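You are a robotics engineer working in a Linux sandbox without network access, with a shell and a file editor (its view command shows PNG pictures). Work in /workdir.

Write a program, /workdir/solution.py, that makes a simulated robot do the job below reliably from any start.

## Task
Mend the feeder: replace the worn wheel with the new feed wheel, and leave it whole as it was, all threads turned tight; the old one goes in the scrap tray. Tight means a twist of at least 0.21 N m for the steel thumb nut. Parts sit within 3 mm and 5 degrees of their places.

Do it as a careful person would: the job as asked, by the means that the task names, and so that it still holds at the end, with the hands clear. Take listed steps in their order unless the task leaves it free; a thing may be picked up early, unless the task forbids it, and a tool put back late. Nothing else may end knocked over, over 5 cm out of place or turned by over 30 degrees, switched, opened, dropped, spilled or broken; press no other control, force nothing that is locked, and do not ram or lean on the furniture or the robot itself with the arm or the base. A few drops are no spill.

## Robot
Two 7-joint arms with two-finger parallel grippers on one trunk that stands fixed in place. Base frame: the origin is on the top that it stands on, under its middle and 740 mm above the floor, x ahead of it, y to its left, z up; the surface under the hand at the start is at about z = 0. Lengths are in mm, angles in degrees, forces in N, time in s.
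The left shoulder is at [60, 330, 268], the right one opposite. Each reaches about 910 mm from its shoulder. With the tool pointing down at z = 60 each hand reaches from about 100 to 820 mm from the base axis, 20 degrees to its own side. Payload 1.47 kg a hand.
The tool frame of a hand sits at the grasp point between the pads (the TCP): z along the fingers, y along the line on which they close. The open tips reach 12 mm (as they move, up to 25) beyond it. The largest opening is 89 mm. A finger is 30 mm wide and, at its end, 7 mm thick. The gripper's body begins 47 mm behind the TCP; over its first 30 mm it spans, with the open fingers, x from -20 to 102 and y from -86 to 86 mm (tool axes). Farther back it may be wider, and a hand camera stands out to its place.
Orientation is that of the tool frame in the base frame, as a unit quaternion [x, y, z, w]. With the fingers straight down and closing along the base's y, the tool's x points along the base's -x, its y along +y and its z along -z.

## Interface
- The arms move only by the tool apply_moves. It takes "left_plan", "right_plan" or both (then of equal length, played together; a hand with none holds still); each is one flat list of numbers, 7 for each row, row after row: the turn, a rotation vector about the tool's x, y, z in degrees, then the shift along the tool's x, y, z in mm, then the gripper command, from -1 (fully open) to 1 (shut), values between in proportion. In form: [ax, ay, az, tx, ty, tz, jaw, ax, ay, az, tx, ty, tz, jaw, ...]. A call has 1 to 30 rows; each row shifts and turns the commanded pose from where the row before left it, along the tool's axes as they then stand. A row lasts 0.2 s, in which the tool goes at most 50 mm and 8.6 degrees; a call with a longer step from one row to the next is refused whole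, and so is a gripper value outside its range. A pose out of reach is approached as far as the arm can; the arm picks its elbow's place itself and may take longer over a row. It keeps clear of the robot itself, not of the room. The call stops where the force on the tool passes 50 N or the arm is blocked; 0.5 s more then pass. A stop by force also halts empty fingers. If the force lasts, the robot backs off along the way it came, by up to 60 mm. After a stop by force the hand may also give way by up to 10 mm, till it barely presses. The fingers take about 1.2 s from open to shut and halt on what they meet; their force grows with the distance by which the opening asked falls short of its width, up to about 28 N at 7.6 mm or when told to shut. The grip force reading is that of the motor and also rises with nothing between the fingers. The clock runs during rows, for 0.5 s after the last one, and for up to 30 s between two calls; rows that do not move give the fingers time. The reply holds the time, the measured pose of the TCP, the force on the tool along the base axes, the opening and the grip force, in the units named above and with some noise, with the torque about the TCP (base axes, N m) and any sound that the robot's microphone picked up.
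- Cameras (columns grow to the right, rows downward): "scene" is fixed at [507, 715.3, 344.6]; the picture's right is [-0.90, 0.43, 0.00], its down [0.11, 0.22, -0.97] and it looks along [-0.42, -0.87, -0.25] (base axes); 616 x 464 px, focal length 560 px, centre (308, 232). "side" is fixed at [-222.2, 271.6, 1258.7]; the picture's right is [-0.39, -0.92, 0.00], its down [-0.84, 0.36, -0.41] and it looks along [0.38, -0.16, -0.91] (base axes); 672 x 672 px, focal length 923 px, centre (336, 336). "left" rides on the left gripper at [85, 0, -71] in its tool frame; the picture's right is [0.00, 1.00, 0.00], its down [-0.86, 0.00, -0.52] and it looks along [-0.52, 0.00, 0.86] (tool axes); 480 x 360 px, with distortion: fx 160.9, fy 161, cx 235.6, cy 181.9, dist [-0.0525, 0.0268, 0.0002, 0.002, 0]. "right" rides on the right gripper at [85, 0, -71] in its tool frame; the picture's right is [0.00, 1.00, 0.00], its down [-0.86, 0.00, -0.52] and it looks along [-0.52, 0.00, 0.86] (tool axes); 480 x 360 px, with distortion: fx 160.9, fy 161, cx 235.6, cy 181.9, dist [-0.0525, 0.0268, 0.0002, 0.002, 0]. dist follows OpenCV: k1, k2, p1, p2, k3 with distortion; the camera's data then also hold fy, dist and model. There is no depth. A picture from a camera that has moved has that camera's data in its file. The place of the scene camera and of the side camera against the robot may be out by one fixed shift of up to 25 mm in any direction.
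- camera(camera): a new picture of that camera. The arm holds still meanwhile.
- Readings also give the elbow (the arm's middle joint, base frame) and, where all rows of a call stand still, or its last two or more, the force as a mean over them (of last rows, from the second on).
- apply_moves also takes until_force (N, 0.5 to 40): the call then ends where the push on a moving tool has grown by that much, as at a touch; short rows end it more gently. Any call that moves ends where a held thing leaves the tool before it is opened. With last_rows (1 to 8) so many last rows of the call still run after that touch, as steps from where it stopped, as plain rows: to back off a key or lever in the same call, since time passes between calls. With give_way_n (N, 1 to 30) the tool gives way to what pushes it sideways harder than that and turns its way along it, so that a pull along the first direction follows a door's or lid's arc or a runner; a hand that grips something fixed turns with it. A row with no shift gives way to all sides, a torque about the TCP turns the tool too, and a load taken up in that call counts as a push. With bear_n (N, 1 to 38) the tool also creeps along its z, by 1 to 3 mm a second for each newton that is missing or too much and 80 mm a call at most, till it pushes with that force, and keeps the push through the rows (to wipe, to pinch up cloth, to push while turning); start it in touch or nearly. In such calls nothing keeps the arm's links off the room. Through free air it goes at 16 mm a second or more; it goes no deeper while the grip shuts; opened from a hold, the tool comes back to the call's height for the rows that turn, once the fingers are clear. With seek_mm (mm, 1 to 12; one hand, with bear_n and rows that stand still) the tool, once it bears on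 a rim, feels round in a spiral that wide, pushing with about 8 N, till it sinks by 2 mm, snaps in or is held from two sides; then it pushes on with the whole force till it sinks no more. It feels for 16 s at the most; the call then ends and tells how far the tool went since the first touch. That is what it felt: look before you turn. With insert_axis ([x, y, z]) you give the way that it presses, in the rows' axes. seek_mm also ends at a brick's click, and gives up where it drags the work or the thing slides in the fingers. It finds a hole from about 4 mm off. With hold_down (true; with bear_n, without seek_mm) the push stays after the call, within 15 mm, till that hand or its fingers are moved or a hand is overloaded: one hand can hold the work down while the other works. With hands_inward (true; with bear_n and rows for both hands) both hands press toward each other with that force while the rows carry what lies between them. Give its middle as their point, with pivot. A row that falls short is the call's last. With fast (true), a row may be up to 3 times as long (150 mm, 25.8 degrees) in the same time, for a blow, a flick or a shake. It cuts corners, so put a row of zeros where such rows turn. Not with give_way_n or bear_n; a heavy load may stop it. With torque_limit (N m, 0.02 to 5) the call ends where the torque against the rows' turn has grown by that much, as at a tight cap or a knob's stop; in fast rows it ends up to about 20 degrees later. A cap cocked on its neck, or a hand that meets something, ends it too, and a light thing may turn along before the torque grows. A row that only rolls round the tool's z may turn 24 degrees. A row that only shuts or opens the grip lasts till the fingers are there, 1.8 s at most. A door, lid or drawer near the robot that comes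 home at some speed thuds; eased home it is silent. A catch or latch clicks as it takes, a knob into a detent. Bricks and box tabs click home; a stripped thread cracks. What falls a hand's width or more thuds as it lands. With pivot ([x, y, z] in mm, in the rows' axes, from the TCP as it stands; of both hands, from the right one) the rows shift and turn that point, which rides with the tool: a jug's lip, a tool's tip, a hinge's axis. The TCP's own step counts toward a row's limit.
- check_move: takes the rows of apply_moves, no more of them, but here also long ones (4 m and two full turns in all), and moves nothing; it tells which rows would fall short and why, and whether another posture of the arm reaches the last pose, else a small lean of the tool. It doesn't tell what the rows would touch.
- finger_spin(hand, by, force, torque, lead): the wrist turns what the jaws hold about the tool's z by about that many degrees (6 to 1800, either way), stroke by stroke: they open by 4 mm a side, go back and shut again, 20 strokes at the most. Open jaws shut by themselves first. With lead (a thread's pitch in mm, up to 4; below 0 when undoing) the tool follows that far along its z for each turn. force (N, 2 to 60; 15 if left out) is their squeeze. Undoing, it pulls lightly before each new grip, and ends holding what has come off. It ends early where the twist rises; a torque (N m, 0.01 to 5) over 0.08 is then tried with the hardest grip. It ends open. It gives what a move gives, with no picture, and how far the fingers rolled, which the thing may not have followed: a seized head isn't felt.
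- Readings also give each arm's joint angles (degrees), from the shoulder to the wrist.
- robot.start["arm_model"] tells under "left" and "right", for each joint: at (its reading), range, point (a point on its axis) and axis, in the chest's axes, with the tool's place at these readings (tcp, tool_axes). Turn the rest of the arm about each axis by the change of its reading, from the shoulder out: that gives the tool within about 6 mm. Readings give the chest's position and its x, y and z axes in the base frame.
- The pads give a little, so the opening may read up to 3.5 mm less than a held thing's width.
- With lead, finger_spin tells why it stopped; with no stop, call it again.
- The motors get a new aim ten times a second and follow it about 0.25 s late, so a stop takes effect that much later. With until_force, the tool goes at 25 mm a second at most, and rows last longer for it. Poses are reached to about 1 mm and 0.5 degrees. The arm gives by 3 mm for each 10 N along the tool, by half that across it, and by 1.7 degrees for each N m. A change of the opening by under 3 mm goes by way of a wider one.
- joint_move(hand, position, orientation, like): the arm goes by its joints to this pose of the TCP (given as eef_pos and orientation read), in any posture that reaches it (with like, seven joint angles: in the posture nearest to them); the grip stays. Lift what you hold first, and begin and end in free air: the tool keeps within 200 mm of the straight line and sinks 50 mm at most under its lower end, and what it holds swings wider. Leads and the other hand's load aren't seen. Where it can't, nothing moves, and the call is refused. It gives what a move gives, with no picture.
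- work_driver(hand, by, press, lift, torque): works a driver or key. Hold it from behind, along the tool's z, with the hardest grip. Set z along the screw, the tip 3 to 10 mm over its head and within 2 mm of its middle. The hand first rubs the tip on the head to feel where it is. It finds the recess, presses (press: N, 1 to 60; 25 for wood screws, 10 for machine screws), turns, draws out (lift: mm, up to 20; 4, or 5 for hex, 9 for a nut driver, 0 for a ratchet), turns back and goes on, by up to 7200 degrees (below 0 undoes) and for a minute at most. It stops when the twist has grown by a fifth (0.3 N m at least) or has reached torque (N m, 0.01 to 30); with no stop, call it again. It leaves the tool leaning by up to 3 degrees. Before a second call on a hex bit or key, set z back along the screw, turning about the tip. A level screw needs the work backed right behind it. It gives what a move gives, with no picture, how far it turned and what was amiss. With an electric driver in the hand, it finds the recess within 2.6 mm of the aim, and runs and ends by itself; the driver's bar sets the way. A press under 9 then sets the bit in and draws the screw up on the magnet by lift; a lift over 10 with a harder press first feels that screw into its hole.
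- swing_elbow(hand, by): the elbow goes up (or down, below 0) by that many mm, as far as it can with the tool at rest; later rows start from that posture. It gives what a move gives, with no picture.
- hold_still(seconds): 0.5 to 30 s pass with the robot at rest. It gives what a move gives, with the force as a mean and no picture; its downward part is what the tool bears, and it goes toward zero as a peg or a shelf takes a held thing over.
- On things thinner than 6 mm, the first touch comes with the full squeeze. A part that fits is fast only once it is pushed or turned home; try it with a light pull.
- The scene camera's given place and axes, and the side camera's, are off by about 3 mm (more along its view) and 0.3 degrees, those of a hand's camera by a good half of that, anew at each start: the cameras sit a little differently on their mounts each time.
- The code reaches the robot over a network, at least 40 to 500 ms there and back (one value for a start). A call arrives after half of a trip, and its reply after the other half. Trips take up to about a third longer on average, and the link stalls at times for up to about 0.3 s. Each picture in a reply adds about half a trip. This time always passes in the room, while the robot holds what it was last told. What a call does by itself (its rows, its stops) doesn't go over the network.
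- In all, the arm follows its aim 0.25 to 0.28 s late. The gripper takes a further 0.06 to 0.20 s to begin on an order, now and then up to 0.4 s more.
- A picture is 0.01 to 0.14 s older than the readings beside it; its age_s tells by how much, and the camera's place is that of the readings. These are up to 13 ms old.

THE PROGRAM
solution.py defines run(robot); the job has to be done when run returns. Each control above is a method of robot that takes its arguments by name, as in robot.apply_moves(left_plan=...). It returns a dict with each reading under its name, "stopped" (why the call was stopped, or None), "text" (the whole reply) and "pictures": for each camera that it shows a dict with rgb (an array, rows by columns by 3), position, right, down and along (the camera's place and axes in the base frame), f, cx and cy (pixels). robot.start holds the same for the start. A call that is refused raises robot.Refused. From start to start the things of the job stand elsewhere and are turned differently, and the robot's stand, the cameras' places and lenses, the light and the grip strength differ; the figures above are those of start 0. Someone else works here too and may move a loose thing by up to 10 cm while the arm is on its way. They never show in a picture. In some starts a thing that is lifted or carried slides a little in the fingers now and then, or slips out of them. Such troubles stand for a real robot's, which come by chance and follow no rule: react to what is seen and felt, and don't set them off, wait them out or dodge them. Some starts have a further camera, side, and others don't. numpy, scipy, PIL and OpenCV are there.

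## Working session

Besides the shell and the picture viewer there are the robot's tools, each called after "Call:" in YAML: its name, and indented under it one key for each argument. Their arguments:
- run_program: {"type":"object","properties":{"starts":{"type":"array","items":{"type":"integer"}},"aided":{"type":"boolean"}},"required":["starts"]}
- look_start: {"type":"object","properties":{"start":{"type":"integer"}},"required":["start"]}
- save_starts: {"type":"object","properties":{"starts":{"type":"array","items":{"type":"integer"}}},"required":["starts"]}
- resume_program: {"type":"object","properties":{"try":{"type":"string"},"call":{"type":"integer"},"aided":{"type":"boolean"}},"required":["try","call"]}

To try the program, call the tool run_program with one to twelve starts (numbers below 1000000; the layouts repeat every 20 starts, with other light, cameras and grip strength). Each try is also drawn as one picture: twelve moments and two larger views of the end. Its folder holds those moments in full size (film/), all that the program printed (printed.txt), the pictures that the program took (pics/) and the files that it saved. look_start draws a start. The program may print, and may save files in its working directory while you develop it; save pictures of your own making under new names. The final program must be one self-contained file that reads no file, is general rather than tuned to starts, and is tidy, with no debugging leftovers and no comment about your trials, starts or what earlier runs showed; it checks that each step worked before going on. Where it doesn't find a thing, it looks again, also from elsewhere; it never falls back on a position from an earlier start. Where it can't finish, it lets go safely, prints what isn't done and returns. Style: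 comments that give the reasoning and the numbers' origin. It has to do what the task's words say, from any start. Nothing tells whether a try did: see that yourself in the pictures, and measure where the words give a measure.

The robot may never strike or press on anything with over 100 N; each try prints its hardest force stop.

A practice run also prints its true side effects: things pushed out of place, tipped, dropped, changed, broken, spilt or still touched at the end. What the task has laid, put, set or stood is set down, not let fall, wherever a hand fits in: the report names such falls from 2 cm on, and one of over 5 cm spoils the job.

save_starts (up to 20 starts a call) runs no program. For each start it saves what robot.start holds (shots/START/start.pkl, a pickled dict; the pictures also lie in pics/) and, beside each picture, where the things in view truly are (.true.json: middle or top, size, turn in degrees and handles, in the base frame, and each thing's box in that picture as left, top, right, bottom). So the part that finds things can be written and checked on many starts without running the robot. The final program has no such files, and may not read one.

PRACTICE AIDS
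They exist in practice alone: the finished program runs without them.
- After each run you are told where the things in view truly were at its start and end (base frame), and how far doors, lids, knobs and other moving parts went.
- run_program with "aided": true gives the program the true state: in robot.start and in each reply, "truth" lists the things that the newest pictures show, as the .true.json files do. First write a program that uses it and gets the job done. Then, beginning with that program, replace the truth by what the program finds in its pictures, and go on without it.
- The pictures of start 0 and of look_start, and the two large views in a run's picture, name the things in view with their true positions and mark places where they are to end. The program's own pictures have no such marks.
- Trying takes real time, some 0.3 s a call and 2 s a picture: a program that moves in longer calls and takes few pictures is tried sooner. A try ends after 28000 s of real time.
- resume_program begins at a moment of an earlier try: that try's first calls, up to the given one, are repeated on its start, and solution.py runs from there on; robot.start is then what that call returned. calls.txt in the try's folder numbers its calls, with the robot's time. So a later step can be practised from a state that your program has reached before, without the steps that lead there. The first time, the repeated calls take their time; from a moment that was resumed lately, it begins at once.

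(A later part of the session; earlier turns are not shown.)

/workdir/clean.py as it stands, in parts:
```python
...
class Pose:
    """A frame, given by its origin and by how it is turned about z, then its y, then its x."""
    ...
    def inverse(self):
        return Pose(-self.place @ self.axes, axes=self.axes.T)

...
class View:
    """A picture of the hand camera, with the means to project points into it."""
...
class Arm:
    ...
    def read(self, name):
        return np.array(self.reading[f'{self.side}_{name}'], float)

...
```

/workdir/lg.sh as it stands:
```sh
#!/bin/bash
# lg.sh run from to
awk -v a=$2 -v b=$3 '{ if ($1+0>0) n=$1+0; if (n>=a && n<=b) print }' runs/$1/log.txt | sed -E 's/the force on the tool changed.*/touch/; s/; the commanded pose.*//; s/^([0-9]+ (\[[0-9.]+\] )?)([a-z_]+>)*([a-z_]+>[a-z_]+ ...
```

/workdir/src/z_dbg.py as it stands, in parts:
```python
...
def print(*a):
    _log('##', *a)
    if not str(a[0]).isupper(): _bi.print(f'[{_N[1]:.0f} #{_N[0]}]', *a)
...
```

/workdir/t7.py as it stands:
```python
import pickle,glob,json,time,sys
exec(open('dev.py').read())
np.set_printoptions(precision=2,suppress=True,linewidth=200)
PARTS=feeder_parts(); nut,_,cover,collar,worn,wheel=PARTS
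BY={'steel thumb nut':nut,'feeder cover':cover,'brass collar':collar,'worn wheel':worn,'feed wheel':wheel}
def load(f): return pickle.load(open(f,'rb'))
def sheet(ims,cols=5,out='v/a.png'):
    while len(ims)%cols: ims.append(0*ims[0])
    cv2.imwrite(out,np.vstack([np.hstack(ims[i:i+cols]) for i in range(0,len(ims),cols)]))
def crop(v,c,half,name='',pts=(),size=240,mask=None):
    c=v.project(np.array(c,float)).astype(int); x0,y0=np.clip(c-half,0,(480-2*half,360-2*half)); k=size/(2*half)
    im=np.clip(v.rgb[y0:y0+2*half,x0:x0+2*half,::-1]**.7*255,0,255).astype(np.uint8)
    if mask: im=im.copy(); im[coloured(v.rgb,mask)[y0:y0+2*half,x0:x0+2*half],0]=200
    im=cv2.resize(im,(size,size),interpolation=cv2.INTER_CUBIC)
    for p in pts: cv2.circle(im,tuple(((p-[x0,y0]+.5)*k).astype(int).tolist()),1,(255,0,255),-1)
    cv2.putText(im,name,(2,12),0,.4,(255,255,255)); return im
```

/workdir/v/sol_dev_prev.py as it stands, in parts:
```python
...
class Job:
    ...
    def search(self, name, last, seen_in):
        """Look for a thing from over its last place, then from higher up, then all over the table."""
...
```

```bash
cd /workdir; ./lg.sh 023_start53 205 222 220; for s in 46 49 56 57; do echo == $s; grep -E "LOCATE|Trouble" runs/023_start$s/log.txt | cut -c1-160 | head -40; done
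```

```text
205 scrap>choose>reaches CHK : row 7, 8, 9, 10, 11 (row 7: the arm would meet the other arm; short by 0.0 mm and 
207 [324.6] scrap>travel>move [111.9, -184.0, 169.5] h5.2 tl [ 0.5 -0.1] F [0.0, 0.0, -2.0] Tz 0.01 w 52.2 g 27.3  
208 scrap>look PIC 11 [(' cover', 260, 424, 14, 26, 0), (' wheel', 58, 237, 9, -20, 0), ('mb nut', 274, -23, 8, 143, 0), ('mb nut', 201, -41, 8, 28, 0), (' wheel', 112, -184, 152, -84, 1), ('p tray', 110, -185, 14, -55, 
209 [325.6] scrap>travel>move [110.9, -184.2, 170.1] h5.3 tl [0.5 0. ] F [-0.8, 0.1, -2.1] Tz 0.0 w 52.2 g 27.5  
210 [327.1] scrap>set_down>move [113.0, -186.2, 64.4] h5.3 tl [ 0.5 -0.1] F [0.1, 0.8, -2.1] Tz -0.02 w 52.2 g 28.2  
211 [330.8] scrap>set_down>feel [112.4, -185.5, 30.8] h5.3 tl [0.5 0. ] F [-0.5, 0.0, 0.3] Tz 0.01 w 52.2 g 27.5 STOP row 15 (left hand): touch
212 [332.3] scrap>set_down>feel [112.5, -185.2, 30.7] h5.3 tl [0.5 0.1] F [-0.4, 0.0, 0.7] Tz 0.01 w 52.2 g 27.3 STOP row 5 (left hand): touch
213 [333.4] scrap>set_down>jaws [112.4, -185.2, 30.7] h5.3 tl [0.5 0.1] F [0.1, 0.0, -0.3] Tz -0.02 w 66.5 g 0.1  
214 [334.8] set_down>rise>move [114.7, -184.0, 171.6] h5.4 tl [0.5 0. ] F [-0.8, -0.2, -0.1] Tz 0.02 w 66.5 g 0.0  
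215 scrap>look PIC 12 [(' cover', 260, 424, 14, 26, 0), (' wheel', 58, 237, 9, -20, 0), ('mb nut', 274, -23, 8, 143, 0), ('mb nut', 201, -41, 8, 28, 0), (' wheel', 113, -185, 13, -84, 0), ('p tray', 110, -186, 14, -54, 0
216 pick_up>choose>reaches CHK : row 10 (row 10: the arm would meet the robot's body; short by 29.0 mm and 0.0 degr
## Trouble: the hand has no way to get there for the feed wheel.
217 [337.1] recover>unfold>unfold [113.1, -184.8, 351.3] h5.4 tl [0.5 0. ] F [0.0, -1.0, -0.9] Tz -0.01 w 66.5 g 0.0  
218 [338.8] recover>unfold>unfold [94.4, 8.5, 349.0] h5.3 tl [0.5 0. ] F [0.4, 0.0, 0.4] Tz 0.02 w 66.5 g 0.0  
219 [340.5] recover>unfold>unfold [290.2, 100.2, 350.0] h-0.0 tl [-0.1  0.1] F [0.5, 0.1, 0.7] Tz -0.03 w 66.5 g 0.2  
220 pick_up>choose>reaches CHK : row 9 (row 9: the arm would meet the robot's body; short by 27.0 mm and 0.0 degree
## Trouble: the hand has no way to get there for the feed wheel.
221 [341.5] recover>unfold>unfold [290.1, 100.1, 350.0] h0.0 tl [0.  0.1] F [0.1, 0.8, 0.0] Tz 0.03 w 66.5 g 0.0  
222 [342.2] recover>unfold>unfold [286.7, 103.5, 349.7] h0.0 tl [0.  0.1] F [-0.2, -0.2, -0.2] Tz -0.01 w 66.5 g 0.0  
== 46
## Trouble: the part slipped in the fingers.
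## LOCATE feed wheel [335. -85.  28.] [332.03 -85.23   8.84] 5 -38 0.98
== 49
## Trouble: the part slipped in the fingers.
## LOCATE cover [255. 455.   8.] [255.8  453.46   5.79] 1 39 0.84
== 56
## Trouble: the part slipped in the fingers.
## LOCATE worn wheel [325. 180.  48.] [319.19 179.63  53.65] 38 -166 0.53
## LOCATE worn wheel [295. 175.  58.] [319.55 179.06  56.57] 94 94 0.52
## LOCATE worn wheel [320. 150.  68.] [317.87 180.    54.05] 33 158 0.57
## LOCATE worn wheel [175.  50.  28.] [188.85  52.32   9.77] 16 75 0.99
## LOCATE worn wheel [425. 380.  28.] [422.52 363.1    8.72] 5 -32 1.0
## LOCATE worn wheel [435. 380.   8.] [423.21 366.41   9.31] 10 91 1.0
## LOCATE worn wheel [425. 380.  18.] [424.94 364.38   8.67] 9 -78 1.0
## LOCATE worn wheel [430. 380.  18.] [426.86 363.31   8.86] 6 -53 1.0
## LOCATE worn wheel [425. 380.  28.] [424.59 364.59   9.2 ] 9 101 0.99
## LOCATE worn wheel [420. 385.   8.] [424.28 364.1    8.55] 3 -55 1.0
## Trouble: the fingers did not close on the worn wheel.
## LOCATE worn wheel [470. 430.  18.] [467.55 404.65   8.37] 6 37 0.99
## LOCATE worn wheel [440. 370.  18.] [424.14 362.07   9.2 ] 8 -80 1.0
## LOCATE worn wheel [420. 380.  28.] [424.94 364.73   8.9 ] 11 -58 0.98
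## LOCATE worn wheel [420. 385.  18.] [425.42 366.24   9.49] 15 98 1.0
## LOCATE worn wheel [430. 385.   8.] [423.56 364.14   9.87] 18 10 0.99
## LOCATE worn wheel [425. 390.  18.] [427.13 366.01   8.97] 10 112 0.99
## LOCATE worn wheel [425. 385.   8.] [425.5  362.97   8.93] 6 -69 0.99
## Trouble: the worn wheel cannot be got to lie as it has to.
## LOCATE worn wheel [440. 365.  18.] [423.9  362.36   9.36] 14 -72 1.0
## LOCATE worn wheel [435. 380.  18.] [423.68 364.44   9.02] 11 -82 0.99
## LOCATE worn wheel [420. 385.   8.] [425.77 363.77   8.98] 10 -87 1.0
## LOCATE worn wheel [430. 385.  28.] [424.19 364.73   9.42] 16 -92 0.98
## LOCATE worn wheel [420. 385.   8.] [425.28 363.32   8.73] 9 -86 1.0
## LOCATE worn wheel [420. 385.   8.] [424.72 363.58   9.01] 6 101 0.99
## LOCATE worn wheel [420. 385.  18.] [425.57 364.94   8.76] 9 -90 0.99
## Trouble: the worn wheel cannot be got to lie as it has to.
## LOCATE worn wheel [430. 385.  18.] [424.43 364.37   9.14] 9 -104 1.0
## Trouble: the part slipped in the fingers.
## LOCATE worn wheel [440. 380.   8.] [423.18 363.71   8.59] 10 -89 1.0
## LOCATE worn wheel [425. 385.   8.] [424.71 364.03   9.23] 11 138 0.99
## LOCATE worn wheel [430. 385.  18.] [424.37 364.05   8.95] 11 -78 0.99
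## LOCATE worn wheel [430. 385.  18.] [423.38 365.58   8.26] 8 104 0.98
## Trouble: the part slipped in the fingers.
== 57
## Trouble: the part slipped in the fingers.
## LOCATE first thumb nut [345. 320.   8.] [341.31 318.05   8.55] 63 -166 0.8
## LOCATE first thumb nut [355. 290.   8.] [352.34 290.99  10.62] 47 172 0.81
## LOCATE first thumb nut [350. 290.   8.] [352.95 292.22  10.12] 69 29 0.87
## LOCATE first thumb nut [350. 290.   8.] [351.32 287.21   7.44] 135 -27 0.86
## LOCATE first thumb nut [355. 280.   8.] [354.81 280.35  10.  ] 47 -7 0.84
## LOCATE first thumb nut [350. 285.   8.] [351.05 286.82  10.36] 46 -8 0.86
## Trouble: the fingers met something beside the first thumb nut.
## LOCATE first thumb nut [350. 285.   8.] [351.   286.63  10.98] 46 -10 0.85
## LOCATE first thumb nut [345. 290.   8.] [345.91 290.35   9.82] 61 133 0.75
## LOCATE first thumb nut [350. 290.   8.] [348.   289.43   8.17] 131 -151 0.92
## Trouble: the fingers did not close on the first thumb nut.
## LOCATE first thumb nut [410. 280.   8.] [410.21 279.43  11.91] 43 -17 0.82
## LOCATE first thumb nut [350. 290.   8.] [349.5  291.61  10.29] 65 124 0.73
## LOCATE first thumb nut [350. 290.   8.] [347.97 288.49   7.94] 128 -165 0.89
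## LOCATE first thumb nut [345. 285.   8.] [344.29 285.98   9.56] 23 -102 0.89
## LOCATE first thumb nut [345. 285.   8.] [343.19 286.16   7.95] 135 11 0.87
## LOCATE first thumb nut [350. 295.   8.] [348.62 295.29   9.96] 88 131 0.61
## LOCATE first thumb nut [360. 295.   8.] [357.1  295.6   10.38] 48 162 0.78
## Trouble: the first thumb nut cannot be got to lie as it has to.
## LOCATE first thumb nut [350. 290.   8.] [351.44 289.16  10.91] 69 29 0.88
## LOCATE first thumb nut [350. 290.   8.] [352.38 287.32  10.37] 53 10 0.86
## Trouble: the part slipped in the fingers.
## LOCATE first thumb nut [355. 275.   8.] [354.06 273.97  10.02] 57 -74 0.88
## LOCATE first thumb nut [350. 290.   8.] [348.65 291.86  10.7 ] 52 -6 0.88
## LOCATE first thumb nut [355. 280.   8.] [357.4  279.64  11.77] 48 -21 0.85
## Trouble: the part slipped in the fingers.
```

```bash
cd /workdir; ./lg.sh 023_start57 72 180 230 | grep -v CHK | sed -E "s/\(' cover[^)]*\), //; s/\(' wheel[^)]*\),? ?//g; s/\('p tray[^)]*\),? ?//g; s/\('collar[^)]*\),? ?//g"
```

```text
72 [151.4] grip_nut>settle>move [311.7, 57.8, 123.7] h192.7 tl [0.2 0. ] F [-0.3, 0.6, 0.0] Tz 0.0 w 35.8 g 0.2  
73 [153.0] grip_nut>close_on>jaws [311.7, 57.9, 123.6] h192.7 tl [0.2 0. ] F [0.0, 0.6, 0.2] Tz 0.0 w 25.8 g 27.5  
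74 [155.9] take_off>unscrew>stroke [312.3, 57.7, 124.9] h72.8 tl [-0.1  0.1] F [0.1, 0.4, -0.7] Tz 0.0 w 25.8 g 27.8  
75 [158.2] take_off>unscrew>feel [312.2, 57.0, 131.0] h72.8 tl [0.1 0.1] F [-0.4, -0.7, -0.7] Tz 0.03 w 25.8 g 27.9  
76 [159.7] choose>rise>move [311.9, 57.7, 170.2] h72.8 tl [-0.   0.3] F [-0.6, 0.1, -0.3] Tz -0.04 w 25.8 g 27.9  
78 [163.2] park>travel>move [348.2, 290.4, 171.1] h82.1 tl [-0.1 -0.6] F [-0.2, -0.2, 0.9] Tz -0.01 w 11.8 g 1.5  {'heard': 'thud'}
## Trouble: the part slipped in the fingers.
79 [164.3] recover>jaws [348.5, 290.2, 171.1] h82.1 tl [-0.1 -0.4] F [0.2, 0.5, 0.6] Tz 0.0 w 0.1 g 23.5 STOP row 1 (left hand): the held thing left the tool
80 [166.2] recover>unfold>unfold [347.3, 288.8, 350.1] h82.1 tl [ 0.1 -0.4] F [0.7, 0.1, 0.2] Tz 0.01 w 0.1 g 22.3  
81 [167.3] recover>unfold>unfold [348.6, 290.4, 351.3] h82.2 tl [-0.1 -0.4] F [0.1, 0.1, -0.4] Tz -0.03 w 0.1 g 22.5  
82 [169.6] recover>unfold>unfold [289.8, 99.4, 349.8] h-0.3 tl [ 0.3 -0. ] F [0.6, -0.3, -0.7] Tz 0.0 w 0.1 g 22.9  
83 [173.6] look_from>travel>move [347.2, 291.1, 349.5] h252.4 tl [-0.4 -0.2] F [-0.1, -0.2, 0.4] Tz -0.02 w 88.8 g 0.1  
84 [175.8] look_from>travel>move [347.4, 290.1, 170.3] h252.4 tl [-0.1  0.2] F [-0.2, 0.7, -0.3] Tz 0.0 w 88.8 g 0.1  
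85 locate>look_from>look PIC 6 [('mb nut', 312, 202, 97, -90, 0), ('mb nut', 344, 318, 11, 166, 50), ('p tray', 148, -72, 14, -1
86 [180.1] look_from>travel>move [350.9, 289.8, 170.0] h-7.9 tl [ 0.1 -0. ] F [0.7, -0.3, 0.8] Tz -0.02 w 88.8 g 0.0  
87 locate>look_from>look PIC 7 [('mb nut', 312, 202, 97, -90, 0), ('mb nut', 344, 318, 11, 166, 50), ('p tray', 148, -72, 14, -1
88 [184.3] look_from>travel>move [347.1, 290.2, 169.9] h91.8 tl [-0.1  0.2] F [-0.5, 0.7, 0.2] Tz -0.01 w 88.8 g 0.0  
89 locate>look_from>look PIC 8 [('mb nut', 312, 202, 97, -90, 0), ('mb nut', 344, 318, 11, 166, 50), ('p tray', 148, -72, 14, -1
## LOCATE first thumb nut [345. 320.   8.] [341.31 318.05   8.55] 63 -166 0.8
91 [192.3] rescue>travel>move [343.5, 318.0, 170.8] h13.6 tl [14.7  3.1] F [-0.4, -0.4, 0.6] Tz 0.02 w 42.4 g 0.1  
92 [193.9] reach_round>settle>move [344.8, 318.5, 65.5] h13.7 tl [14.3  3.6] F [0.1, 1.2, -0.3] Tz 0.02 w 42.4 g 0.0  
93 [195.1] reach_round>settle>move [342.5, 318.8, 65.0] h13.7 tl [14.5  3.6] F [-0.6, -0.6, -0.7] Tz -0.02 w 42.4 g 0.0  
94 [196.4] reach_round>settle>move [343.5, 318.7, 65.0] h13.7 tl [14.5  3.6] F [0.5, 0.3, 0.2] Tz -0.02 w 42.4 g 0.0  
95 [199.7] take>reach_round>feel [342.9, 319.3, 31.1] h13.7 tl [14.5  3.6] F [-0.7, -1.0, 0.1] Tz 0.02 w 42.4 g 0.0  
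96 [200.9] reach_round>settle>move [343.8, 319.4, 31.0] h13.7 tl [14.5  3.6] F [0.3, 0.2, -0.7] Tz -0.01 w 42.4 g 0.0  
97 [202.1] reach_round>settle>move [344.2, 318.8, 30.0] h13.7 tl [14.5  3.6] F [0.8, -0.3, 0.5] Tz -0.03 w 42.4 g 0.1  
98 [203.2] reach_round>settle>move [343.4, 317.5, 30.9] h13.7 tl [14.5  3.6] F [0.3, -0.1, 0.5] Tz 0.02 w 42.4 g 0.0  
99 [204.4] reach_round>settle>move [342.9, 319.0, 31.2] h13.7 tl [14.5  3.6] F [0.5, -0.6, 0.2] Tz -0.01 w 42.4 g 0.0  
100 [206.2] take>close_on>jaws [342.8, 318.8, 31.5] h13.4 tl [13.9  3.4] F [-0.4, -0.1, -0.7] Tz -0.01 w 25.9 g 27.8  
101 [213.2] rescue>take>feel [342.5, 319.3, 149.4] h13.3 tl [13.9  3.3] F [-0.4, 1.1, -0.4] Tz 0.01 w 25.9 g 27.9  
102 [214.6] rescue>take>feel [342.5, 319.5, 157.7] h13.4 tl [13.9  3.4] F [-0.4, -0.1, 0.0] Tz 0.0 w 25.9 g 28.2  
103 [215.8] choose>rise>move [342.4, 320.2, 170.6] h13.3 tl [14.   3.4] F [0.5, -0.5, 0.1] Tz 0.01 w 25.9 g 27.6  
105 [218.7] park>travel>move [427.7, 349.2, 170.8] h37.2 tl [-22.5 -17.4] F [0.2, -0.5, -0.2] Tz -0.01 w 25.9 g 27.9  
106 [220.6] park>set_down>move [379.5, 309.8, 61.2] h37.4 tl [-22.8 -17.6] F [1.0, 0.6, -0.9] Tz 0.01 w 25.9 g 27.7  
107 [225.2] park>set_down>feel [362.6, 298.4, 29.3] h37.3 tl [-22.9 -17.5] F [0.1, -0.9, 1.2] Tz 0.01 w 25.9 g 27.9 STOP row 18 (left hand): touch
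108 [226.8] park>set_down>feel [362.8, 298.5, 29.3] h37.3 tl [-22.9 -17.5] F [0.0, 0.4, 0.4] Tz -0.01 w 25.9 g 27.5 STOP row 3 (left hand): touch
109 [228.3] park>set_down>jaws [362.7, 298.5, 29.3] h37.3 tl [-22.9 -17.5] F [-0.3, 0.2, 0.1] Tz -0.04 w 42.0 g 0.1  
110 [230.3] set_down>rise>move [429.0, 347.9, 169.1] h37.1 tl [-23.  -17.5] F [-0.2, 0.5, -0.4] Tz 0.0 w 42.0 g 0.0  
111 [235.1] look_from>travel>move [351.0, 289.7, 169.7] h252.2 tl [ 0.1 -0.1] F [-1.0, -1.0, 0.0] Tz 0.0 w 88.9 g 0.1  
112 locate>look_from>look PIC 9 [('mb nut', 312, 202, 97, -90, 0), ('mb nut', 353, 291, 8, -166, 0), ('p tray', 148, -72, 14, -1
113 [239.3] look_from>travel>move [351.1, 290.6, 170.9] h-7.5 tl [-0.1  0.4] F [0.0, -0.7, -0.2] Tz -0.01 w 88.9 g 0.1  
114 locate>look_from>look PIC 10 [('mb nut', 312, 202, 97, -90, 0), ('mb nut', 353, 291, 8, -166, 0), ('p tray', 148, -72, 14, -
115 [243.6] look_from>travel>move [352.5, 290.2, 170.5] h92.1 tl [ 0.  -0.2] F [0.1, 0.5, 0.1] Tz -0.02 w 88.9 g 0.1  
116 locate>look_from>look PIC 11 [('mb nut', 312, 202, 97, -90, 0), ('mb nut', 353, 291, 8, -166, 0), ('p tray', 148, -72, 14, -
## LOCATE first thumb nut [355. 290.   8.] [352.34 290.99  10.62] 47 172 0.81
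118 [253.0] rescue>travel>move [346.1, 291.7, 170.9] h-8.5 tl [14.9 -2.3] F [-0.1, 0.0, 0.6] Tz 0.02 w 41.5 g 0.0  
119 [254.6] reach_round>settle>move [347.5, 292.0, 63.3] h-8.3 tl [14.5 -2.1] F [0.6, 0.7, 0.1] Tz 0.0 w 41.5 g 0.1  
120 [257.7] take>reach_round>feel [346.6, 292.0, 30.3] h-8.3 tl [14.6 -2.2] F [0.0, 0.0, 0.5] Tz -0.06 w 41.5 g 0.1  
121 [259.4] take>close_on>jaws [346.9, 292.1, 30.5] h-8.2 tl [14.7 -1.7] F [0.8, -0.3, 0.2] Tz 0.03 w 25.3 g 28.0  
122 [266.4] rescue>take>feel [345.9, 292.4, 151.4] h-8.3 tl [14.7 -1.8] F [0.0, -0.5, -1.1] Tz -0.03 w 25.3 g 27.3  
123 [267.6] rescue>take>feel [345.7, 292.4, 156.5] h-8.3 tl [14.7 -1.8] F [-0.9, -0.2, -1.1] Tz -0.01 w 25.3 g 28.4  
124 [268.8] choose>rise>move [345.3, 292.5, 169.5] h-8.2 tl [14.7 -1.7] F [0.3, -0.8, -0.9] Tz -0.04 w 25.3 g 28.0  
126 [272.1] park>travel>move [422.9, 344.3, 168.7] h37.3 tl [-23.1 -17.7] F [0.4, 0.2, -0.2] Tz 0.02 w 25.3 g 27.6  
127 [274.1] park>set_down>move [373.0, 308.0, 63.7] h37.1 tl [-22.8 -17.1] F [0.4, -0.4, -0.5] Tz 0.03 w 25.3 g 27.9  
128 [278.6] park>set_down>feel [358.2, 297.2, 31.5] h37.1 tl [-22.7 -17. ] F [-0.9, -0.3, 0.5] Tz 0.02 w 25.3 g 28.0 STOP row 18 (left hand): touch
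129 [280.2] park>set_down>feel [358.3, 297.2, 31.5] h37.1 tl [-22.7 -17. ] F [-0.5, 1.2, 0.2] Tz 0.0 w 25.3 g 28.4 STOP row 3 (left hand): touch
130 [281.7] park>set_down>jaws [358.8, 296.4, 31.7] h37.1 tl [-22.7 -17. ] F [0.3, 0.2, 0.0] Tz 0.04 w 41.8 g 0.0  
131 [283.5] set_down>rise>move [423.0, 344.2, 168.5] h37.1 tl [-22.7 -17. ] F [-0.2, 0.3, 0.0] Tz 0.01 w 41.8 g 0.1  
132 [288.3] look_from>travel>move [348.9, 291.5, 170.7] h252.2 tl [ 0.1 -0.1] F [-0.4, -0.4, -0.2] Tz 0.02 w 89.2 g 0.1  
133 locate>look_from>look PIC 12 [('mb nut', 312, 202, 97, -90, 0), ('mb nut', 350, 291, 11, -110, 50), ('p tray', 148, -72, 14,
134 [292.7] look_from>travel>move [351.3, 291.5, 171.5] h-7.5 tl [-0.1  0. ] F [0.0, -0.1, -0.4] Tz 0.0 w 89.2 g 0.0  
135 locate>look_from>look PIC 13 [('mb nut', 312, 202, 97, -90, 0), ('mb nut', 350, 291, 11, -110, 50), ('p tray', 148, -72, 14,
136 [297.0] look_from>travel>move [351.3, 291.3, 171.8] h92.8 tl [ 0.  -0.2] F [-0.5, 0.8, 0.3] Tz -0.01 w 89.2 g 0.1  
137 locate>look_from>look PIC 14 [('mb nut', 312, 202, 97, -90, 0), ('mb nut', 350, 291, 11, -110, 50), ('p tray', 148, -72, 14,
## LOCATE first thumb nut [350. 290.   8.] [352.95 292.22  10.12] 69 29 0.87
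139 [305.5] rescue>travel>move [388.7, 313.1, 170.9] h28.4 tl [-13.2  -7.1] F [0.4, -0.1, -0.1] Tz 0.0 w 42.0 g 0.3  
140 [307.0] reach_round>settle>move [367.0, 300.0, 64.4] h28.5 tl [-13.1  -7. ] F [0.0, 0.2, 0.1] Tz 0.03 w 42.0 g 0.2  
141 [308.2] reach_round>settle>move [365.8, 298.5, 63.1] h28.6 tl [-13.   -7.1] F [-0.2, 0.3, -0.4] Tz 0.03 w 42.0 g 0.1  
142 [311.5] take>reach_round>feel [358.3, 294.2, 31.0] h29.0 tl [-13.   -7.1] F [-1.0, 1.1, -0.6] Tz -0.01 w 42.0 g 0.0  
143 [312.7] reach_round>settle>move [357.2, 294.2, 28.5] h28.5 tl [-13.  -7.] F [-0.9, 0.4, 0.3] Tz 0.01 w 42.0 g 0.2  
144 [315.0] take>close_on>jaws [357.4, 294.2, 28.7] h28.5 tl [-13.  -7.] F [0.6, -1.2, 0.0] Tz 0.0 w 25.9 g 28.1  
145 [321.9] rescue>take>feel [383.6, 309.1, 142.3] h28.5 tl [-13.  -7.] F [-0.1, -0.6, -0.7] Tz -0.01 w 25.9 g 28.3  
146 [323.4] rescue>take>feel [386.3, 310.6, 152.8] h28.5 tl [-13.  -7.] F [-1.0, -0.1, -0.1] Tz 0.0 w 25.9 g 28.5  
147 [324.7] choose>rise>move [390.3, 312.7, 169.8] h28.5 tl [-13.  -7.] F [0.0, 0.0, -1.3] Tz -0.02 w 25.9 g 28.3  
149 [328.9] park>travel>move [340.7, 302.7, 170.7] h-53.0 tl [ 28.  -36.9] F [0.0, 0.5, -0.5] Tz 0.01 w 25.9 g 27.7  
150 [330.9] park>set_down>move [340.2, 301.5, 59.8] h-52.6 tl [ 27.9 -36.8] F [-0.5, -0.7, -0.7] Tz 0.0 w 25.9 g 27.7  
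151 [335.1] park>set_down>feel [340.7, 302.2, 27.1] h-52.7 tl [ 27.8 -36.9] F [-0.2, 0.7, -0.1] Tz 0.03 w 25.9 g 28.1 STOP row 16 (left hand): touch
152 [336.7] park>set_down>feel [340.7, 302.2, 27.1] h-52.6 tl [ 28.  -36.9] F [0.1, -0.2, 0.7] Tz -0.03 w 25.9 g 28.0 STOP row 2 (left hand): touch
153 [338.2] park>set_down>jaws [340.7, 302.3, 27.0] h-52.6 tl [ 28.  -36.9] F [0.8, 0.5, 0.4] Tz 0.03 w 41.9 g 0.0  
154 [340.0] set_down>rise>move [338.8, 299.0, 171.4] h-52.5 tl [ 27.9 -36.7] F [-0.3, -0.6, 0.1] Tz -0.02 w 41.9 g 0.0  
155 [342.9] look_from>travel>move [351.7, 291.7, 169.9] h251.9 tl [-0.1  0.1] F [-0.4, 0.1, 0.5] Tz 0.03 w 88.8 g 0.1  
156 locate>look_from>look PIC 15 [('mb nut', 312, 202, 97, -90, 0), ('mb nut', 352, 288, 8, 151, 0), ('p tray', 148, -72, 14, -1
157 [347.2] look_from>travel>move [349.7, 289.9, 170.3] h-7.7 tl [ 0.3 -0. ] F [-1.0, -0.3, -0.7] Tz 0.02 w 88.8 g 0.1  
158 locate>look_from>look PIC 16 [('mb nut', 312, 202, 97, -90, 0), ('mb nut', 352, 288, 8, 151, 0), ('p tray', 148, -72, 14, -1
159 [351.4] look_from>travel>move [350.0, 289.4, 170.7] h91.9 tl [-0.2 -0.2] F [-0.4, 0.3, -0.5] Tz 0.04 w 88.8 g 0.1  
160 locate>look_from>look PIC 17 [('mb nut', 312, 202, 97, -90, 0), ('mb nut', 352, 288, 8, 151, 0), ('p tray', 148, -72, 14, -1
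## LOCATE first thumb nut [350. 290.   8.] [351.32 287.21   7.44] 135 -27 0.86
162 [361.1] rescue>travel>move [351.6, 288.0, 169.5] h-27.1 tl [-0.  -0.1] F [0.5, 0.3, -0.2] Tz -0.01 w 42.3 g 0.1  
163 [362.8] reach_round>settle>move [350.5, 288.6, 57.8] h-26.9 tl [-0.2 -0.1] F [0.3, 0.4, -0.8] Tz 0.01 w 42.3 g 0.1  
164 [363.9] reach_round>settle>move [350.9, 286.5, 57.6] h-26.9 tl [0.4 0. ] F [0.8, 0.5, -0.1] Tz -0.02 w 42.3 g 0.0  
165 [365.0] reach_round>settle>move [351.8, 286.8, 57.4] h-26.9 tl [-0.1 -0.1] F [0.3, 1.0, 0.0] Tz 0.0 w 42.3 g 0.1  
166 [368.3] take>reach_round>feel [351.9, 286.9, 25.8] h-26.9 tl [-0.1 -0.1] F [-0.8, -0.3, 0.1] Tz -0.02 w 42.3 g 0.1  
167 [370.0] take>close_on>jaws [351.8, 286.8, 25.9] h-26.9 tl [-0.2 -0.2] F [0.0, -0.4, 0.6] Tz 0.01 w 27.3 g 28.2  
168 [377.0] rescue>take>feel [352.6, 285.7, 142.5] h-26.9 tl [-0.  -0.1] F [-0.2, 0.8, -0.1] Tz 0.01 w 27.3 g 27.5  
169 [378.4] rescue>take>feel [352.2, 286.2, 150.4] h-26.9 tl [-0.2 -0.2] F [0.4, -0.1, -0.7] Tz -0.01 w 27.3 g 28.0  
170 [379.7] choose>rise>move [352.0, 286.0, 169.3] h-26.9 tl [-0.  -0.1] F [-0.4, 0.4, -0.9] Tz -0.01 w 27.3 g 27.8  
172 [382.7] park>travel>move [341.2, 302.3, 170.8] h-53.0 tl [ 29.2 -38.7] F [0.2, 0.5, -0.5] Tz -0.03 w 27.3 g 27.7  
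173 [384.6] park>set_down>move [339.3, 302.2, 58.9] h-53.0 tl [ 29.1 -38.8] F [0.1, 0.3, -1.5] Tz 0.03 w 27.3 g 28.1  
174 [388.9] park>set_down>feel [340.7, 301.6, 26.1] h-53.0 tl [ 29.2 -38.7] F [0.3, -1.1, -0.2] Tz 0.0 w 27.3 g 27.7 STOP row 16 (left hand): touch
175 [390.4] park>set_down>feel [340.4, 302.1, 26.1] h-53.0 tl [ 29.2 -38.7] F [-0.3, -0.4, 0.9] Tz 0.01 w 27.3 g 27.9 STOP row 3 (left hand): touch
176 [391.9] park>set_down>jaws [340.4, 302.1, 26.1] h-53.0 tl [ 29.2 -38.7] F [-0.4, -0.2, 0.1] Tz 0.01 w 41.9 g 0.1  
177 [394.0] set_down>rise>move [337.8, 303.3, 167.7] h-52.9 tl [ 29.2 -38.6] F [-0.2, -0.2, -0.4] Tz 0.03 w 41.9 g 0.1  
178 [396.9] look_from>travel>move [345.5, 296.2, 171.8] h253.7 tl [-0.1  0.2] F [-0.6, 0.2, -1.1] Tz 0.0 w 88.7 g 0.0  
179 locate>look_from>look PIC 18 [('mb nut', 312, 202, 97, -90, 0), ('mb nut', 354, 281, 8, 107, 0), ('p tray', 148, -72, 14, -1
180 [401.2] look_from>travel>move [344.3, 299.0, 172.5] h-6.4 tl [ 0.3 -0.5] F [0.4, 0.1, -0.2] Tz 0.02 w 88.7 g 0.0  
```

```bash
cd /workdir; cat > x1.py <<'E'
from t7 import *
import re
def triples(run):
    """(picture numbers, part name) for each LOCATE in a log"""
    pics=[];out=[]
    for l in open(f'runs/{run}/log.txt'):
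        m=re.search(r'(\S+) PIC (\d+)',l)
        if m: pics.append((m.group(1),int(m.group(2))))
        m=re.match(r'## LOCATE (.*?) \[',l)
        if m: out.append((m.group(1),[n for w,n in pics[-3:]]))
    return out
def views(run,ns):
    ds=[load(f'runs/{run}/p{n:03d}.pkl') for n in ns]
    return ds,[View(d['pictures']['left'],d['mount']) for d in ds]
if __name__=='__main__':
    ims=[]
    for name,ns in triples('023_start57')[:6]:
        ds,vs=views('023_start57',ns)
        t=[t for t in ds[0]['truth'] if 'nut' in t['name'] and t['centre'][2]<50][0]
        print(t)
        for v in vs: ims.append(crop(v,t['centre'],24,f"tilt {t['tilt']}"))
        for v in vs: ims.append(crop(v,t['centre'],24,'',mask='black'))
    sheet(ims,6)
E
python3 x1.py
```

```text
{'name': 'steel thumb nut', 'centre': [344.0, 318.0, 11.0], 'size': [28.0, 28.0, 16.0], 'yaw': 166.0, 'tilt': 50, 'foot_top_z': [-8.0, 30.0]}
{'name': 'steel thumb nut', 'centre': [353.0, 291.0, 8.0], 'size': [28.0, 28.0, 16.0], 'yaw': -166.0, 'tilt': 0, 'foot_top_z': [0.0, 16.0]}
{'name': 'steel thumb nut', 'centre': [350.0, 291.0, 11.0], 'size': [28.0, 28.0, 16.0], 'yaw': -110.0, 'tilt': 50, 'foot_top_z': [-8.0, 30.0]}
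{'name': 'steel thumb nut', 'centre': [352.0, 288.0, 8.0], 'size': [28.0, 28.0, 16.0], 'yaw': 151.0, 'tilt': 0, 'foot_top_z': [0.0, 16.0]}
{'name': 'steel thumb nut', 'centre': [354.0, 281.0, 8.0], 'size': [28.0, 28.0, 16.0], 'yaw': 107.0, 'tilt': 0, 'foot_top_z': [0.0, 16.0]}
{'name': 'steel thumb nut', 'centre': [350.0, 287.0, 8.0], 'size': [28.0, 28.0, 16.0], 'yaw': 75.0, 'tilt': 0, 'foot_top_z': [0.0, 16.0]}
```

View /workdir/v/a.png

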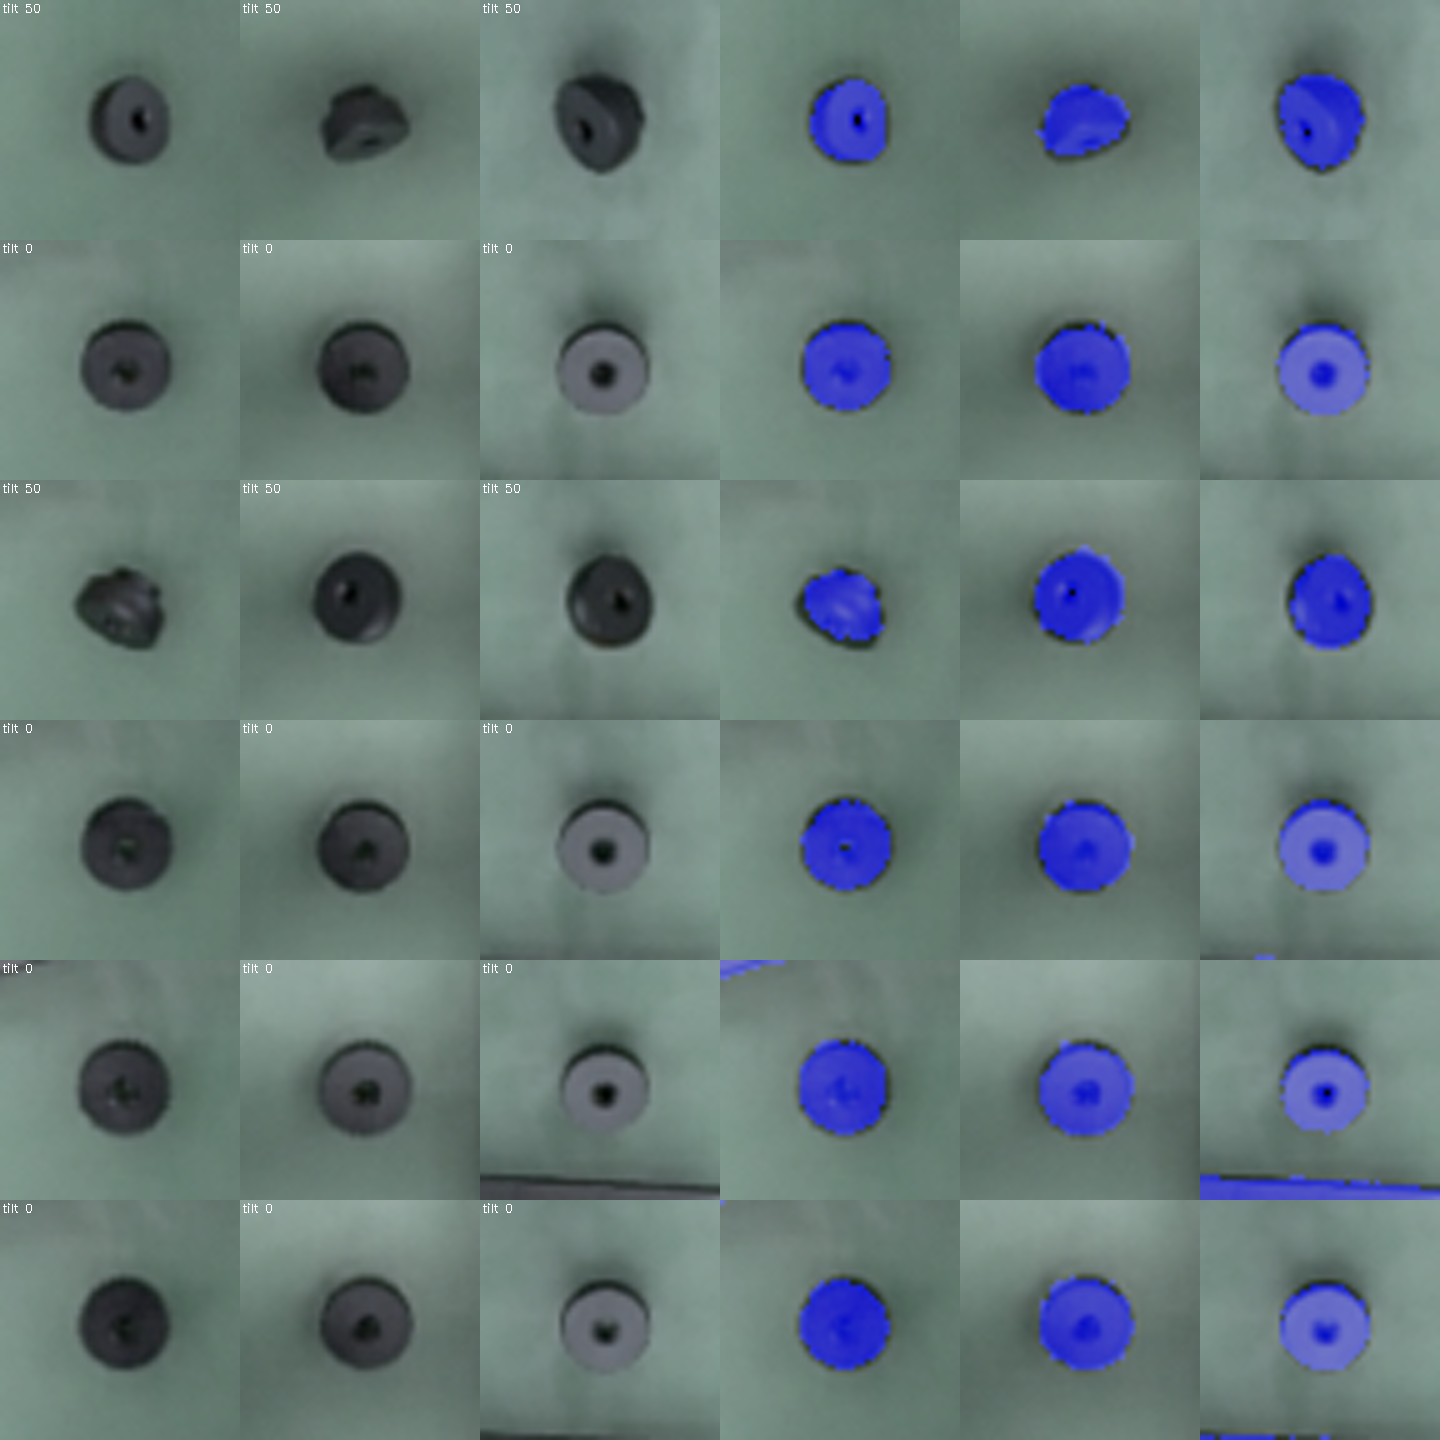

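```bash
cd /workdir; for r in 023_start46 023_start49 023_start56 021_start46 020_start41; do echo == $r; n=$(grep -n -m1 "slipped" runs/$r/log.txt | cut -d: -f1); sed -n "$((n-7)),$((n+2))p" runs/$r/log.txt | sed -E 's/the force on the tool changed.*/touch/' | cut -c1-190; done
```

```text
== 023_start46
236 put_on>fetch>pick_up>still_there>look PIC 17 [(' cover', 332, 408, 14, 16, 0), (' wheel', 334, -82, 9, -31, 0), ('collar', 275, -40, 9, -150, 0), ('mb nut', 321, 19, 8, -72, 0), ('mb nut
237 [425.2] put_on>fetch>pick_up>take>reach_round>settle>move [336.3, -85.1, 48.7] h-60.6 tl [-0.1 -0.1] F [0.2, -0.2, 0.6] Tz -0.01 w 66.4 g 0.1  
238 [426.2] put_on>fetch>pick_up>take>reach_round>settle>move [334.9, -83.8, 49.3] h-60.6 tl [ 0.  -0.2] F [0.5, 0.6, 0.9] Tz 0.03 w 66.4 g 0.0  
239 [428.6] put_on>fetch>pick_up>take>reach_round>feel [334.5, -83.7, 26.2] h-60.6 tl [-0.1 -0.1] F [0.4, 0.5, -0.3] Tz -0.02 w 66.4 g 0.0  
240 [430.8] put_on>fetch>pick_up>take>close_on>jaws [334.8, -83.6, 26.6] h-60.6 tl [-0.1 -0.1] F [0.2, 0.2, 0.7] Tz 0.0 w 51.9 g 27.7  
241 [432.1] put_on>fetch>pick_up>take>feel [334.1, -84.0, 38.3] h-60.6 tl [-0.1 -0.1] F [-1.1, 0.1, -2.2] Tz -0.04 w 51.9 g 27.3  
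242 [434.2] put_on>travel>rise>move [334.5, -82.7, 169.6] h-60.6 tl [-0.1 -0.1] F [-0.2, 0.2, -0.2] Tz 0.01 w 45.7 g 1.3  {'heard': 'thud'}
## Trouble: the part slipped in the fingers.
243 [435.2] recover>jaws [334.5, -82.6, 169.3] h-60.6 tl [ 0.  -0.2] F [-0.3, -0.3, 0.0] Tz 0.02 w 0.1 g 17.5 STOP row 1 (left hand): the held thing left the tool; the commanded pose is now 
244 [437.1] recover>unfold>unfold [334.7, -81.2, 348.9] h-60.6 tl [ 0.  -0.2] F [0.4, 0.3, 0.2] Tz -0.03 w 0.1 g 16.6  
== 023_start49
273 [447.1] put_on>fetch>pick_up>take>reach_round>settle>move [257.3, 454.7, 64.5] h31.4 tl [-0.1  0.2] F [0.4, 0.3, -0.2] Tz -0.04 w 26.1 g 0.1  
274 [449.9] put_on>fetch>pick_up>take>reach_round>feel [258.4, 454.8, 32.9] h31.5 tl [-0.1  0.2] F [0.2, 0.1, 0.3] Tz 0.0 w 26.1 g 0.1  
275 [450.8] put_on>fetch>pick_up>take>reach_round>settle>move [256.8, 455.0, 33.0] h31.5 tl [-0.1  0.2] F [-1.2, -0.4, 0.6] Tz -0.01 w 26.1 g 0.0  
276 [452.1] put_on>fetch>pick_up>take>close_on>jaws [256.7, 454.9, 33.0] h31.5 tl [-0.2 -0.2] F [0.7, 0.6, 0.4] Tz -0.03 w 11.9 g 28.2  
277 [453.4] put_on>fetch>pick_up>take>feel [254.6, 455.4, 43.5] h31.6 tl [-0.  -0.3] F [0.4, 0.2, -3.9] Tz 0.0 w 11.9 g 27.8  
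278 [455.2] put_on>travel>rise>move [254.1, 453.0, 171.3] h31.5 tl [ 0.1 -0.2] F [1.5, 0.0, 0.0] Tz -0.03 w 9.2 g 1.7  {'heard': 'thud'}
279 [456.3] put_on>travel>move [255.6, 446.8, 171.3] h27.8 tl [ 0.1 -0.2] F [0.2, -0.9, 0.8] Tz 0.0 w 0.0 g 22.4 STOP row 2 (left hand): the held thing left the tool; the commanded pose is n
## Trouble: the part slipped in the fingers.
280 [457.1] recover>jaws [255.6, 446.9, 171.3] h27.8 tl [ 0.1 -0.2] F [1.3, 0.0, -0.4] Tz 0.0 w 0.0 g 23.1  
281 [458.8] recover>unfold>unfold [254.7, 447.7, 351.6] h27.8 tl [ 0.1 -0.2] F [-0.3, -0.1, -0.3] Tz 0.01 w 0.0 g 22.7  
== 023_start56
188 [322.6] scrap>lift_off>take>reach_round>settle>move [319.7, 179.3, 96.2] h0.1 tl [ 0.1 -0.3] F [-0.2, -0.4, 0.2] Tz -0.01 w 66.4 g 0.0  
189 [323.4] scrap>lift_off>take>reach_round>settle>move [319.0, 179.1, 97.3] h0.1 tl [-0.2  0.2] F [-0.5, 0.7, 1.1] Tz -0.02 w 66.4 g 0.2  
190 [325.7] scrap>lift_off>take>reach_round>feel [318.8, 179.8, 72.6] h0.1 tl [-0.3  0.3] F [-0.3, -0.5, -0.7] Tz 0.0 w 66.4 g 0.1  
191 [326.5] scrap>lift_off>take>reach_round>settle>move [318.8, 180.9, 74.8] h0.1 tl [0.2 0.1] F [0.7, 0.1, 0.4] Tz 0.0 w 66.4 g 0.1  
192 [327.3] scrap>lift_off>take>reach_round>settle>move [319.7, 179.6, 74.9] h0.1 tl [ 0.1 -0.3] F [0.7, -0.4, -0.3] Tz 0.02 w 66.4 g 0.1  
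193 [329.2] scrap>lift_off>take>close_on>jaws [319.7, 179.6, 74.9] h0.1 tl [ 0.1 -0.2] F [0.2, 0.5, 0.3] Tz -0.01 w 51.8 g 24.7  
194 [331.9] scrap>lift_off>take>feel [320.2, 179.1, 112.5] h0.1 tl [ 0.3 -0.3] F [-0.1, 0.3, 4.4] Tz 0.01 w 0.0 g 17.6 STOP row 11 (left hand): the held thing left the tool; the commanded po
## Trouble: the part slipped in the fingers.
195 [332.8] recover>jaws [320.2, 179.1, 112.5] h0.1 tl [ 0.3 -0.3] F [0.4, 1.7, 3.4] Tz 0.03 w 0.0 g 19.2  
196 [335.8] recover>feel [319.8, 180.3, 168.6] h0.1 tl [ 0.3 -0.5] F [0.3, 0.4, 0.5] Tz 0.03 w 0.0 g 19.1  
== 021_start46
166 [328.4] take_off>lift_off>take>reach_round>settle>move [220.5, 178.7, 117.2] h-0.3 tl [-0.5 -0.1] F [0.0, -0.6, 0.8] Tz -0.02 w 35.4 g 0.1  
167 [330.8] take_off>lift_off>take>reach_round>feel [220.7, 178.7, 94.4] h-0.3 tl [-0.5  0. ] F [0.3, 0.1, -0.1] Tz 0.0 w 35.4 g 0.0  
168 [331.8] take_off>lift_off>take>reach_round>settle>move [219.1, 179.4, 95.4] h-0.3 tl [ 0.3 -0.5] F [1.1, -0.2, 0.4] Tz -0.02 w 35.4 g 0.0  
169 [332.8] take_off>lift_off>take>reach_round>settle>move [220.6, 179.8, 94.6] h0.1 tl [0.1 0.1] F [-0.2, 0.4, 0.8] Tz 0.01 w 35.4 g 0.1  
170 [334.4] take_off>lift_off>take>close_on>jaws [220.8, 179.6, 94.9] h0.1 tl [0.1 0. ] F [0.2, 0.2, 0.7] Tz -0.01 w 21.7 g 27.6  
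171 [337.0] take_off>lift_off>take>feel [221.0, 179.5, 129.2] h0.1 tl [-0.3  0.3] F [-1.0, 0.7, -1.0] Tz -0.03 w 21.7 g 27.7  
172 [338.2] take_off>park>choose>rise>move [221.8, 178.9, 170.1] h-0.0 tl [-0.1  0.1] F [-0.3, 0.0, 0.1] Tz -0.03 w 11.2 g 1.2  
## Trouble: the part slipped in the fingers.
173 [339.2] recover>jaws [221.7, 178.9, 169.7] h-0.0 tl [-0.2  0.1] F [0.2, 0.2, -0.1] Tz 0.02 w 0.0 g 22.9 STOP row 1 (left hand): the held thing left the tool; the commanded pose is now th
174 [341.0] recover>unfold>unfold [219.8, 177.9, 351.3] h0.0 tl [0. 0.] F [-0.5, -0.2, 0.1] Tz -0.01 w 0.0 g 22.4  
== 020_start41grep: runs/020_start41/log.txt: No such file or directory
sed: invalid option -- '7'
Usage: sed [OPTION]... {script-only-if-no-other-script} [input-file]...

  -n, --quiet, --silent
                 suppress automatic printing of pattern space
      --debug
                 annotate program execution
  -e script, --expression=script
                 add the script to the commands to be executed
  -f script-file, --file=script-file
                 add the contents of script-file to the commands to be executed
  --follow-symlinks
                 follow symlinks when processing in place
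  -i[SUFFIX], --in-place[=SUFFIX]
                 edit files in place (makes backup if SUFFIX supplied)
  -l N, --line-length=N
                 specify the desired line-wrap length for the 'l' command
  --posix
                 disable all GNU extensions.
  -E, -r, --regexp-extended
                 use extended regular expressions in the script
                 (for portability use POSIX -E).
  -s, --separate
                 consider files as separate rather than as a single,
                 continuous long stream.
      --sandbox
                 operate in sandbox mode (disable e/r/w commands).
  -u, --unbuffered
                 load minimal amounts of data from the input files and flush
                 the output buffers more often
  -z, --null-data
                 separate lines by NUL characters
      --help     display this help and exit
      --version  output version information and exit

If no -e, --expression, -f, or --file option is given, then the first
non-option argument is taken as the sed script to interpret.  All
remaining arguments are names of input files; if no input files are
specified, then the standard input is read.

GNU sed home page: <https://www.gnu.org/software/sed/>.
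General help using GNU software: <https://www.gnu.org/gethelp/>.
```

```bash
cd /workdir; cat > x2.py <<'E'
from x1 import *
# list of drops: for each DROP or natural slip the truth of the first locate triple
import os
for run in ['022_start61','022_start62','022_start64','022_start68']:
    print(run)
    L=open(f'runs/{run}/log.txt').read().split('\n')
    for i,l in enumerate(L):
        if l.startswith('## DROP'):
            name=re.match(r'## DROP (.*?) \[',l).group(1)
            key={'first thumb nut':'nut','second thumb nut':'nut','cover':'cover','collar':'collar','worn wheel':'worn','feed wheel':'feed w'}[name]
            ns=[int(m.group(1)) for m in (re.search(r' PIC (\d+)',x) for x in L[i:]) if m][:3]
            ds=[load(f'runs/{run}/p{n:03d}.pkl') for n in ns]
            F=Pose(ds[0]['feeder'][0],axes=ds[0]['feeder'][1])
            ts={(tuple(F.inverse()(t['centre']).round().astype(int).tolist()),t['tilt']) for d in ds for t in d['truth'] if key in t['name']}
            res=next((x for x in L[i:] if x.startswith('## RESULT')),'')
            print('  ',l[8:60].ljust(48),ns[0],sorted(ts),res[-10:])
E
python3 x2.py
```

```text
022_start61
   first thumb nut [ 15.42  40.91 134.8 ]           6 [((-32, 72, 97), 0), ((13, 42, 97), 0)]  False 445
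   second thumb nut [-20.33 -49.81 134.48]          87 [((-17, -51, 97), 1), ((13, 42, 96), 1)]  False 437
   cover [ -4.09   4.25 130.05]                     168 [((2, 4, 104), 6)] er True 56
   cover [-69.98  52.33 133.28]                     176 [((-126, 47, 17), 4)]  False 105
   collar [  3.5  115.03 122.25]                    179 [((10, 280, 10), 90), ((30, 0, 75), 0)] r True 500
   collar [  1.72 -16.83 123.46]                    217 [((30, 0, 75), 0), ((33, -42, 54), 90)] r False 21
   worn wheel [-24.21  -1.11 135.81]                220 [((-22, -1, 72), 7)] el True 42
   worn wheel [-23.13  -3.42 133.5 ]                226 [((-42, -20, 70), 90)]  False 162
   feed wheel [-72.02 -36.85 126.57]                252 [((-171, -40, 9), 180)] el True 13
   feed wheel [   3.55 -116.02  134.94]             257 [((1, -122, 13), 10)] el True 61
   feed wheel [-23.18   1.33 123.34]                265 [((-22, 0, 72), 5)] el True 40
022_start62
   first thumb nut [ 15.45   1.35 131.85]           6 [((-31, 73, 97), 0), ((21, 4, 100), 50)]  False 411
   second thumb nut [-32.65  74.55 122.9 ]          78 [((-50, 188, 13), 90), ((22, 4, 99), 51)]  False 434
   feed wheel [-77.86  19.08 129.33]                261 [((-112, 9, 9), 180)] l False 90
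022_start64
   first thumb nut [-51.66 -18.01 127.32]           6 [((-134, -225, 8), 180), ((-31, 72, 97), 0)]  False 369
   second thumb nut [  2.33 -41.24 131.14]          69 [((-134, -225, 8), 180), ((3, -44, 97), 1)]  False 221
   cover [ -5.84  -5.03 128.06]                     90 [((-7, -17, 97), 24)]  False 630
   collar [-76.23  25.15 129.37]                    129 [((-98, -39, 9), 180), ((30, 0, 75), 0)] ar True 10
   worn wheel [-53.76   4.42 141.15]                132 [((-101, 11, 13), 171)] l False 21
   feed wheel [ 19.83 -42.21 144.33]                137 [((21, -42, 74), 3)]  False 143
022_start68
   first thumb nut [-31.83 -75.15 138.86]           6 [((-31, -137, 11), 50), ((-30, 72, 97), 0)]  False 625
   second thumb nut [ 58.59  49.64 131.92]          81 [((8, 168, 13), 90), ((128, 70, 8), 0)] ut True 14
   cover [ 11.48 -44.24 128.53]                     84 [((76, -143, 34), 27)] r True 116
   cover [-11.89 -86.74 125.88]                     95 [((117, -167, 17), 3)] er True 87
   cover [ -2.05  -7.04 127.23]                     106 [((-6, 22, 96), 18)] er True 91
   collar [-24.42  -0.2  137.62]                    112 [((4, -157, 10), 90), ((31, 0, 75), 0)] ar True 97
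   collar [-20.45   0.19 131.8 ]                    123 [((-22, 0, 75), 180), ((31, 0, 75), 0)] ar True 52
   collar [-142.91   14.82  131.6 ]                 129 [((-143, 14, 9), 180), ((31, 0, 75), 0)]  False 380
   worn wheel [-20.75  -4.65 132.89]                147 [((-20, -27, 70), 90)]  False 236
   feed wheel [-19.75   2.19 140.4 ]                188 [((-103, 62, 12), 172)] el True 57
```

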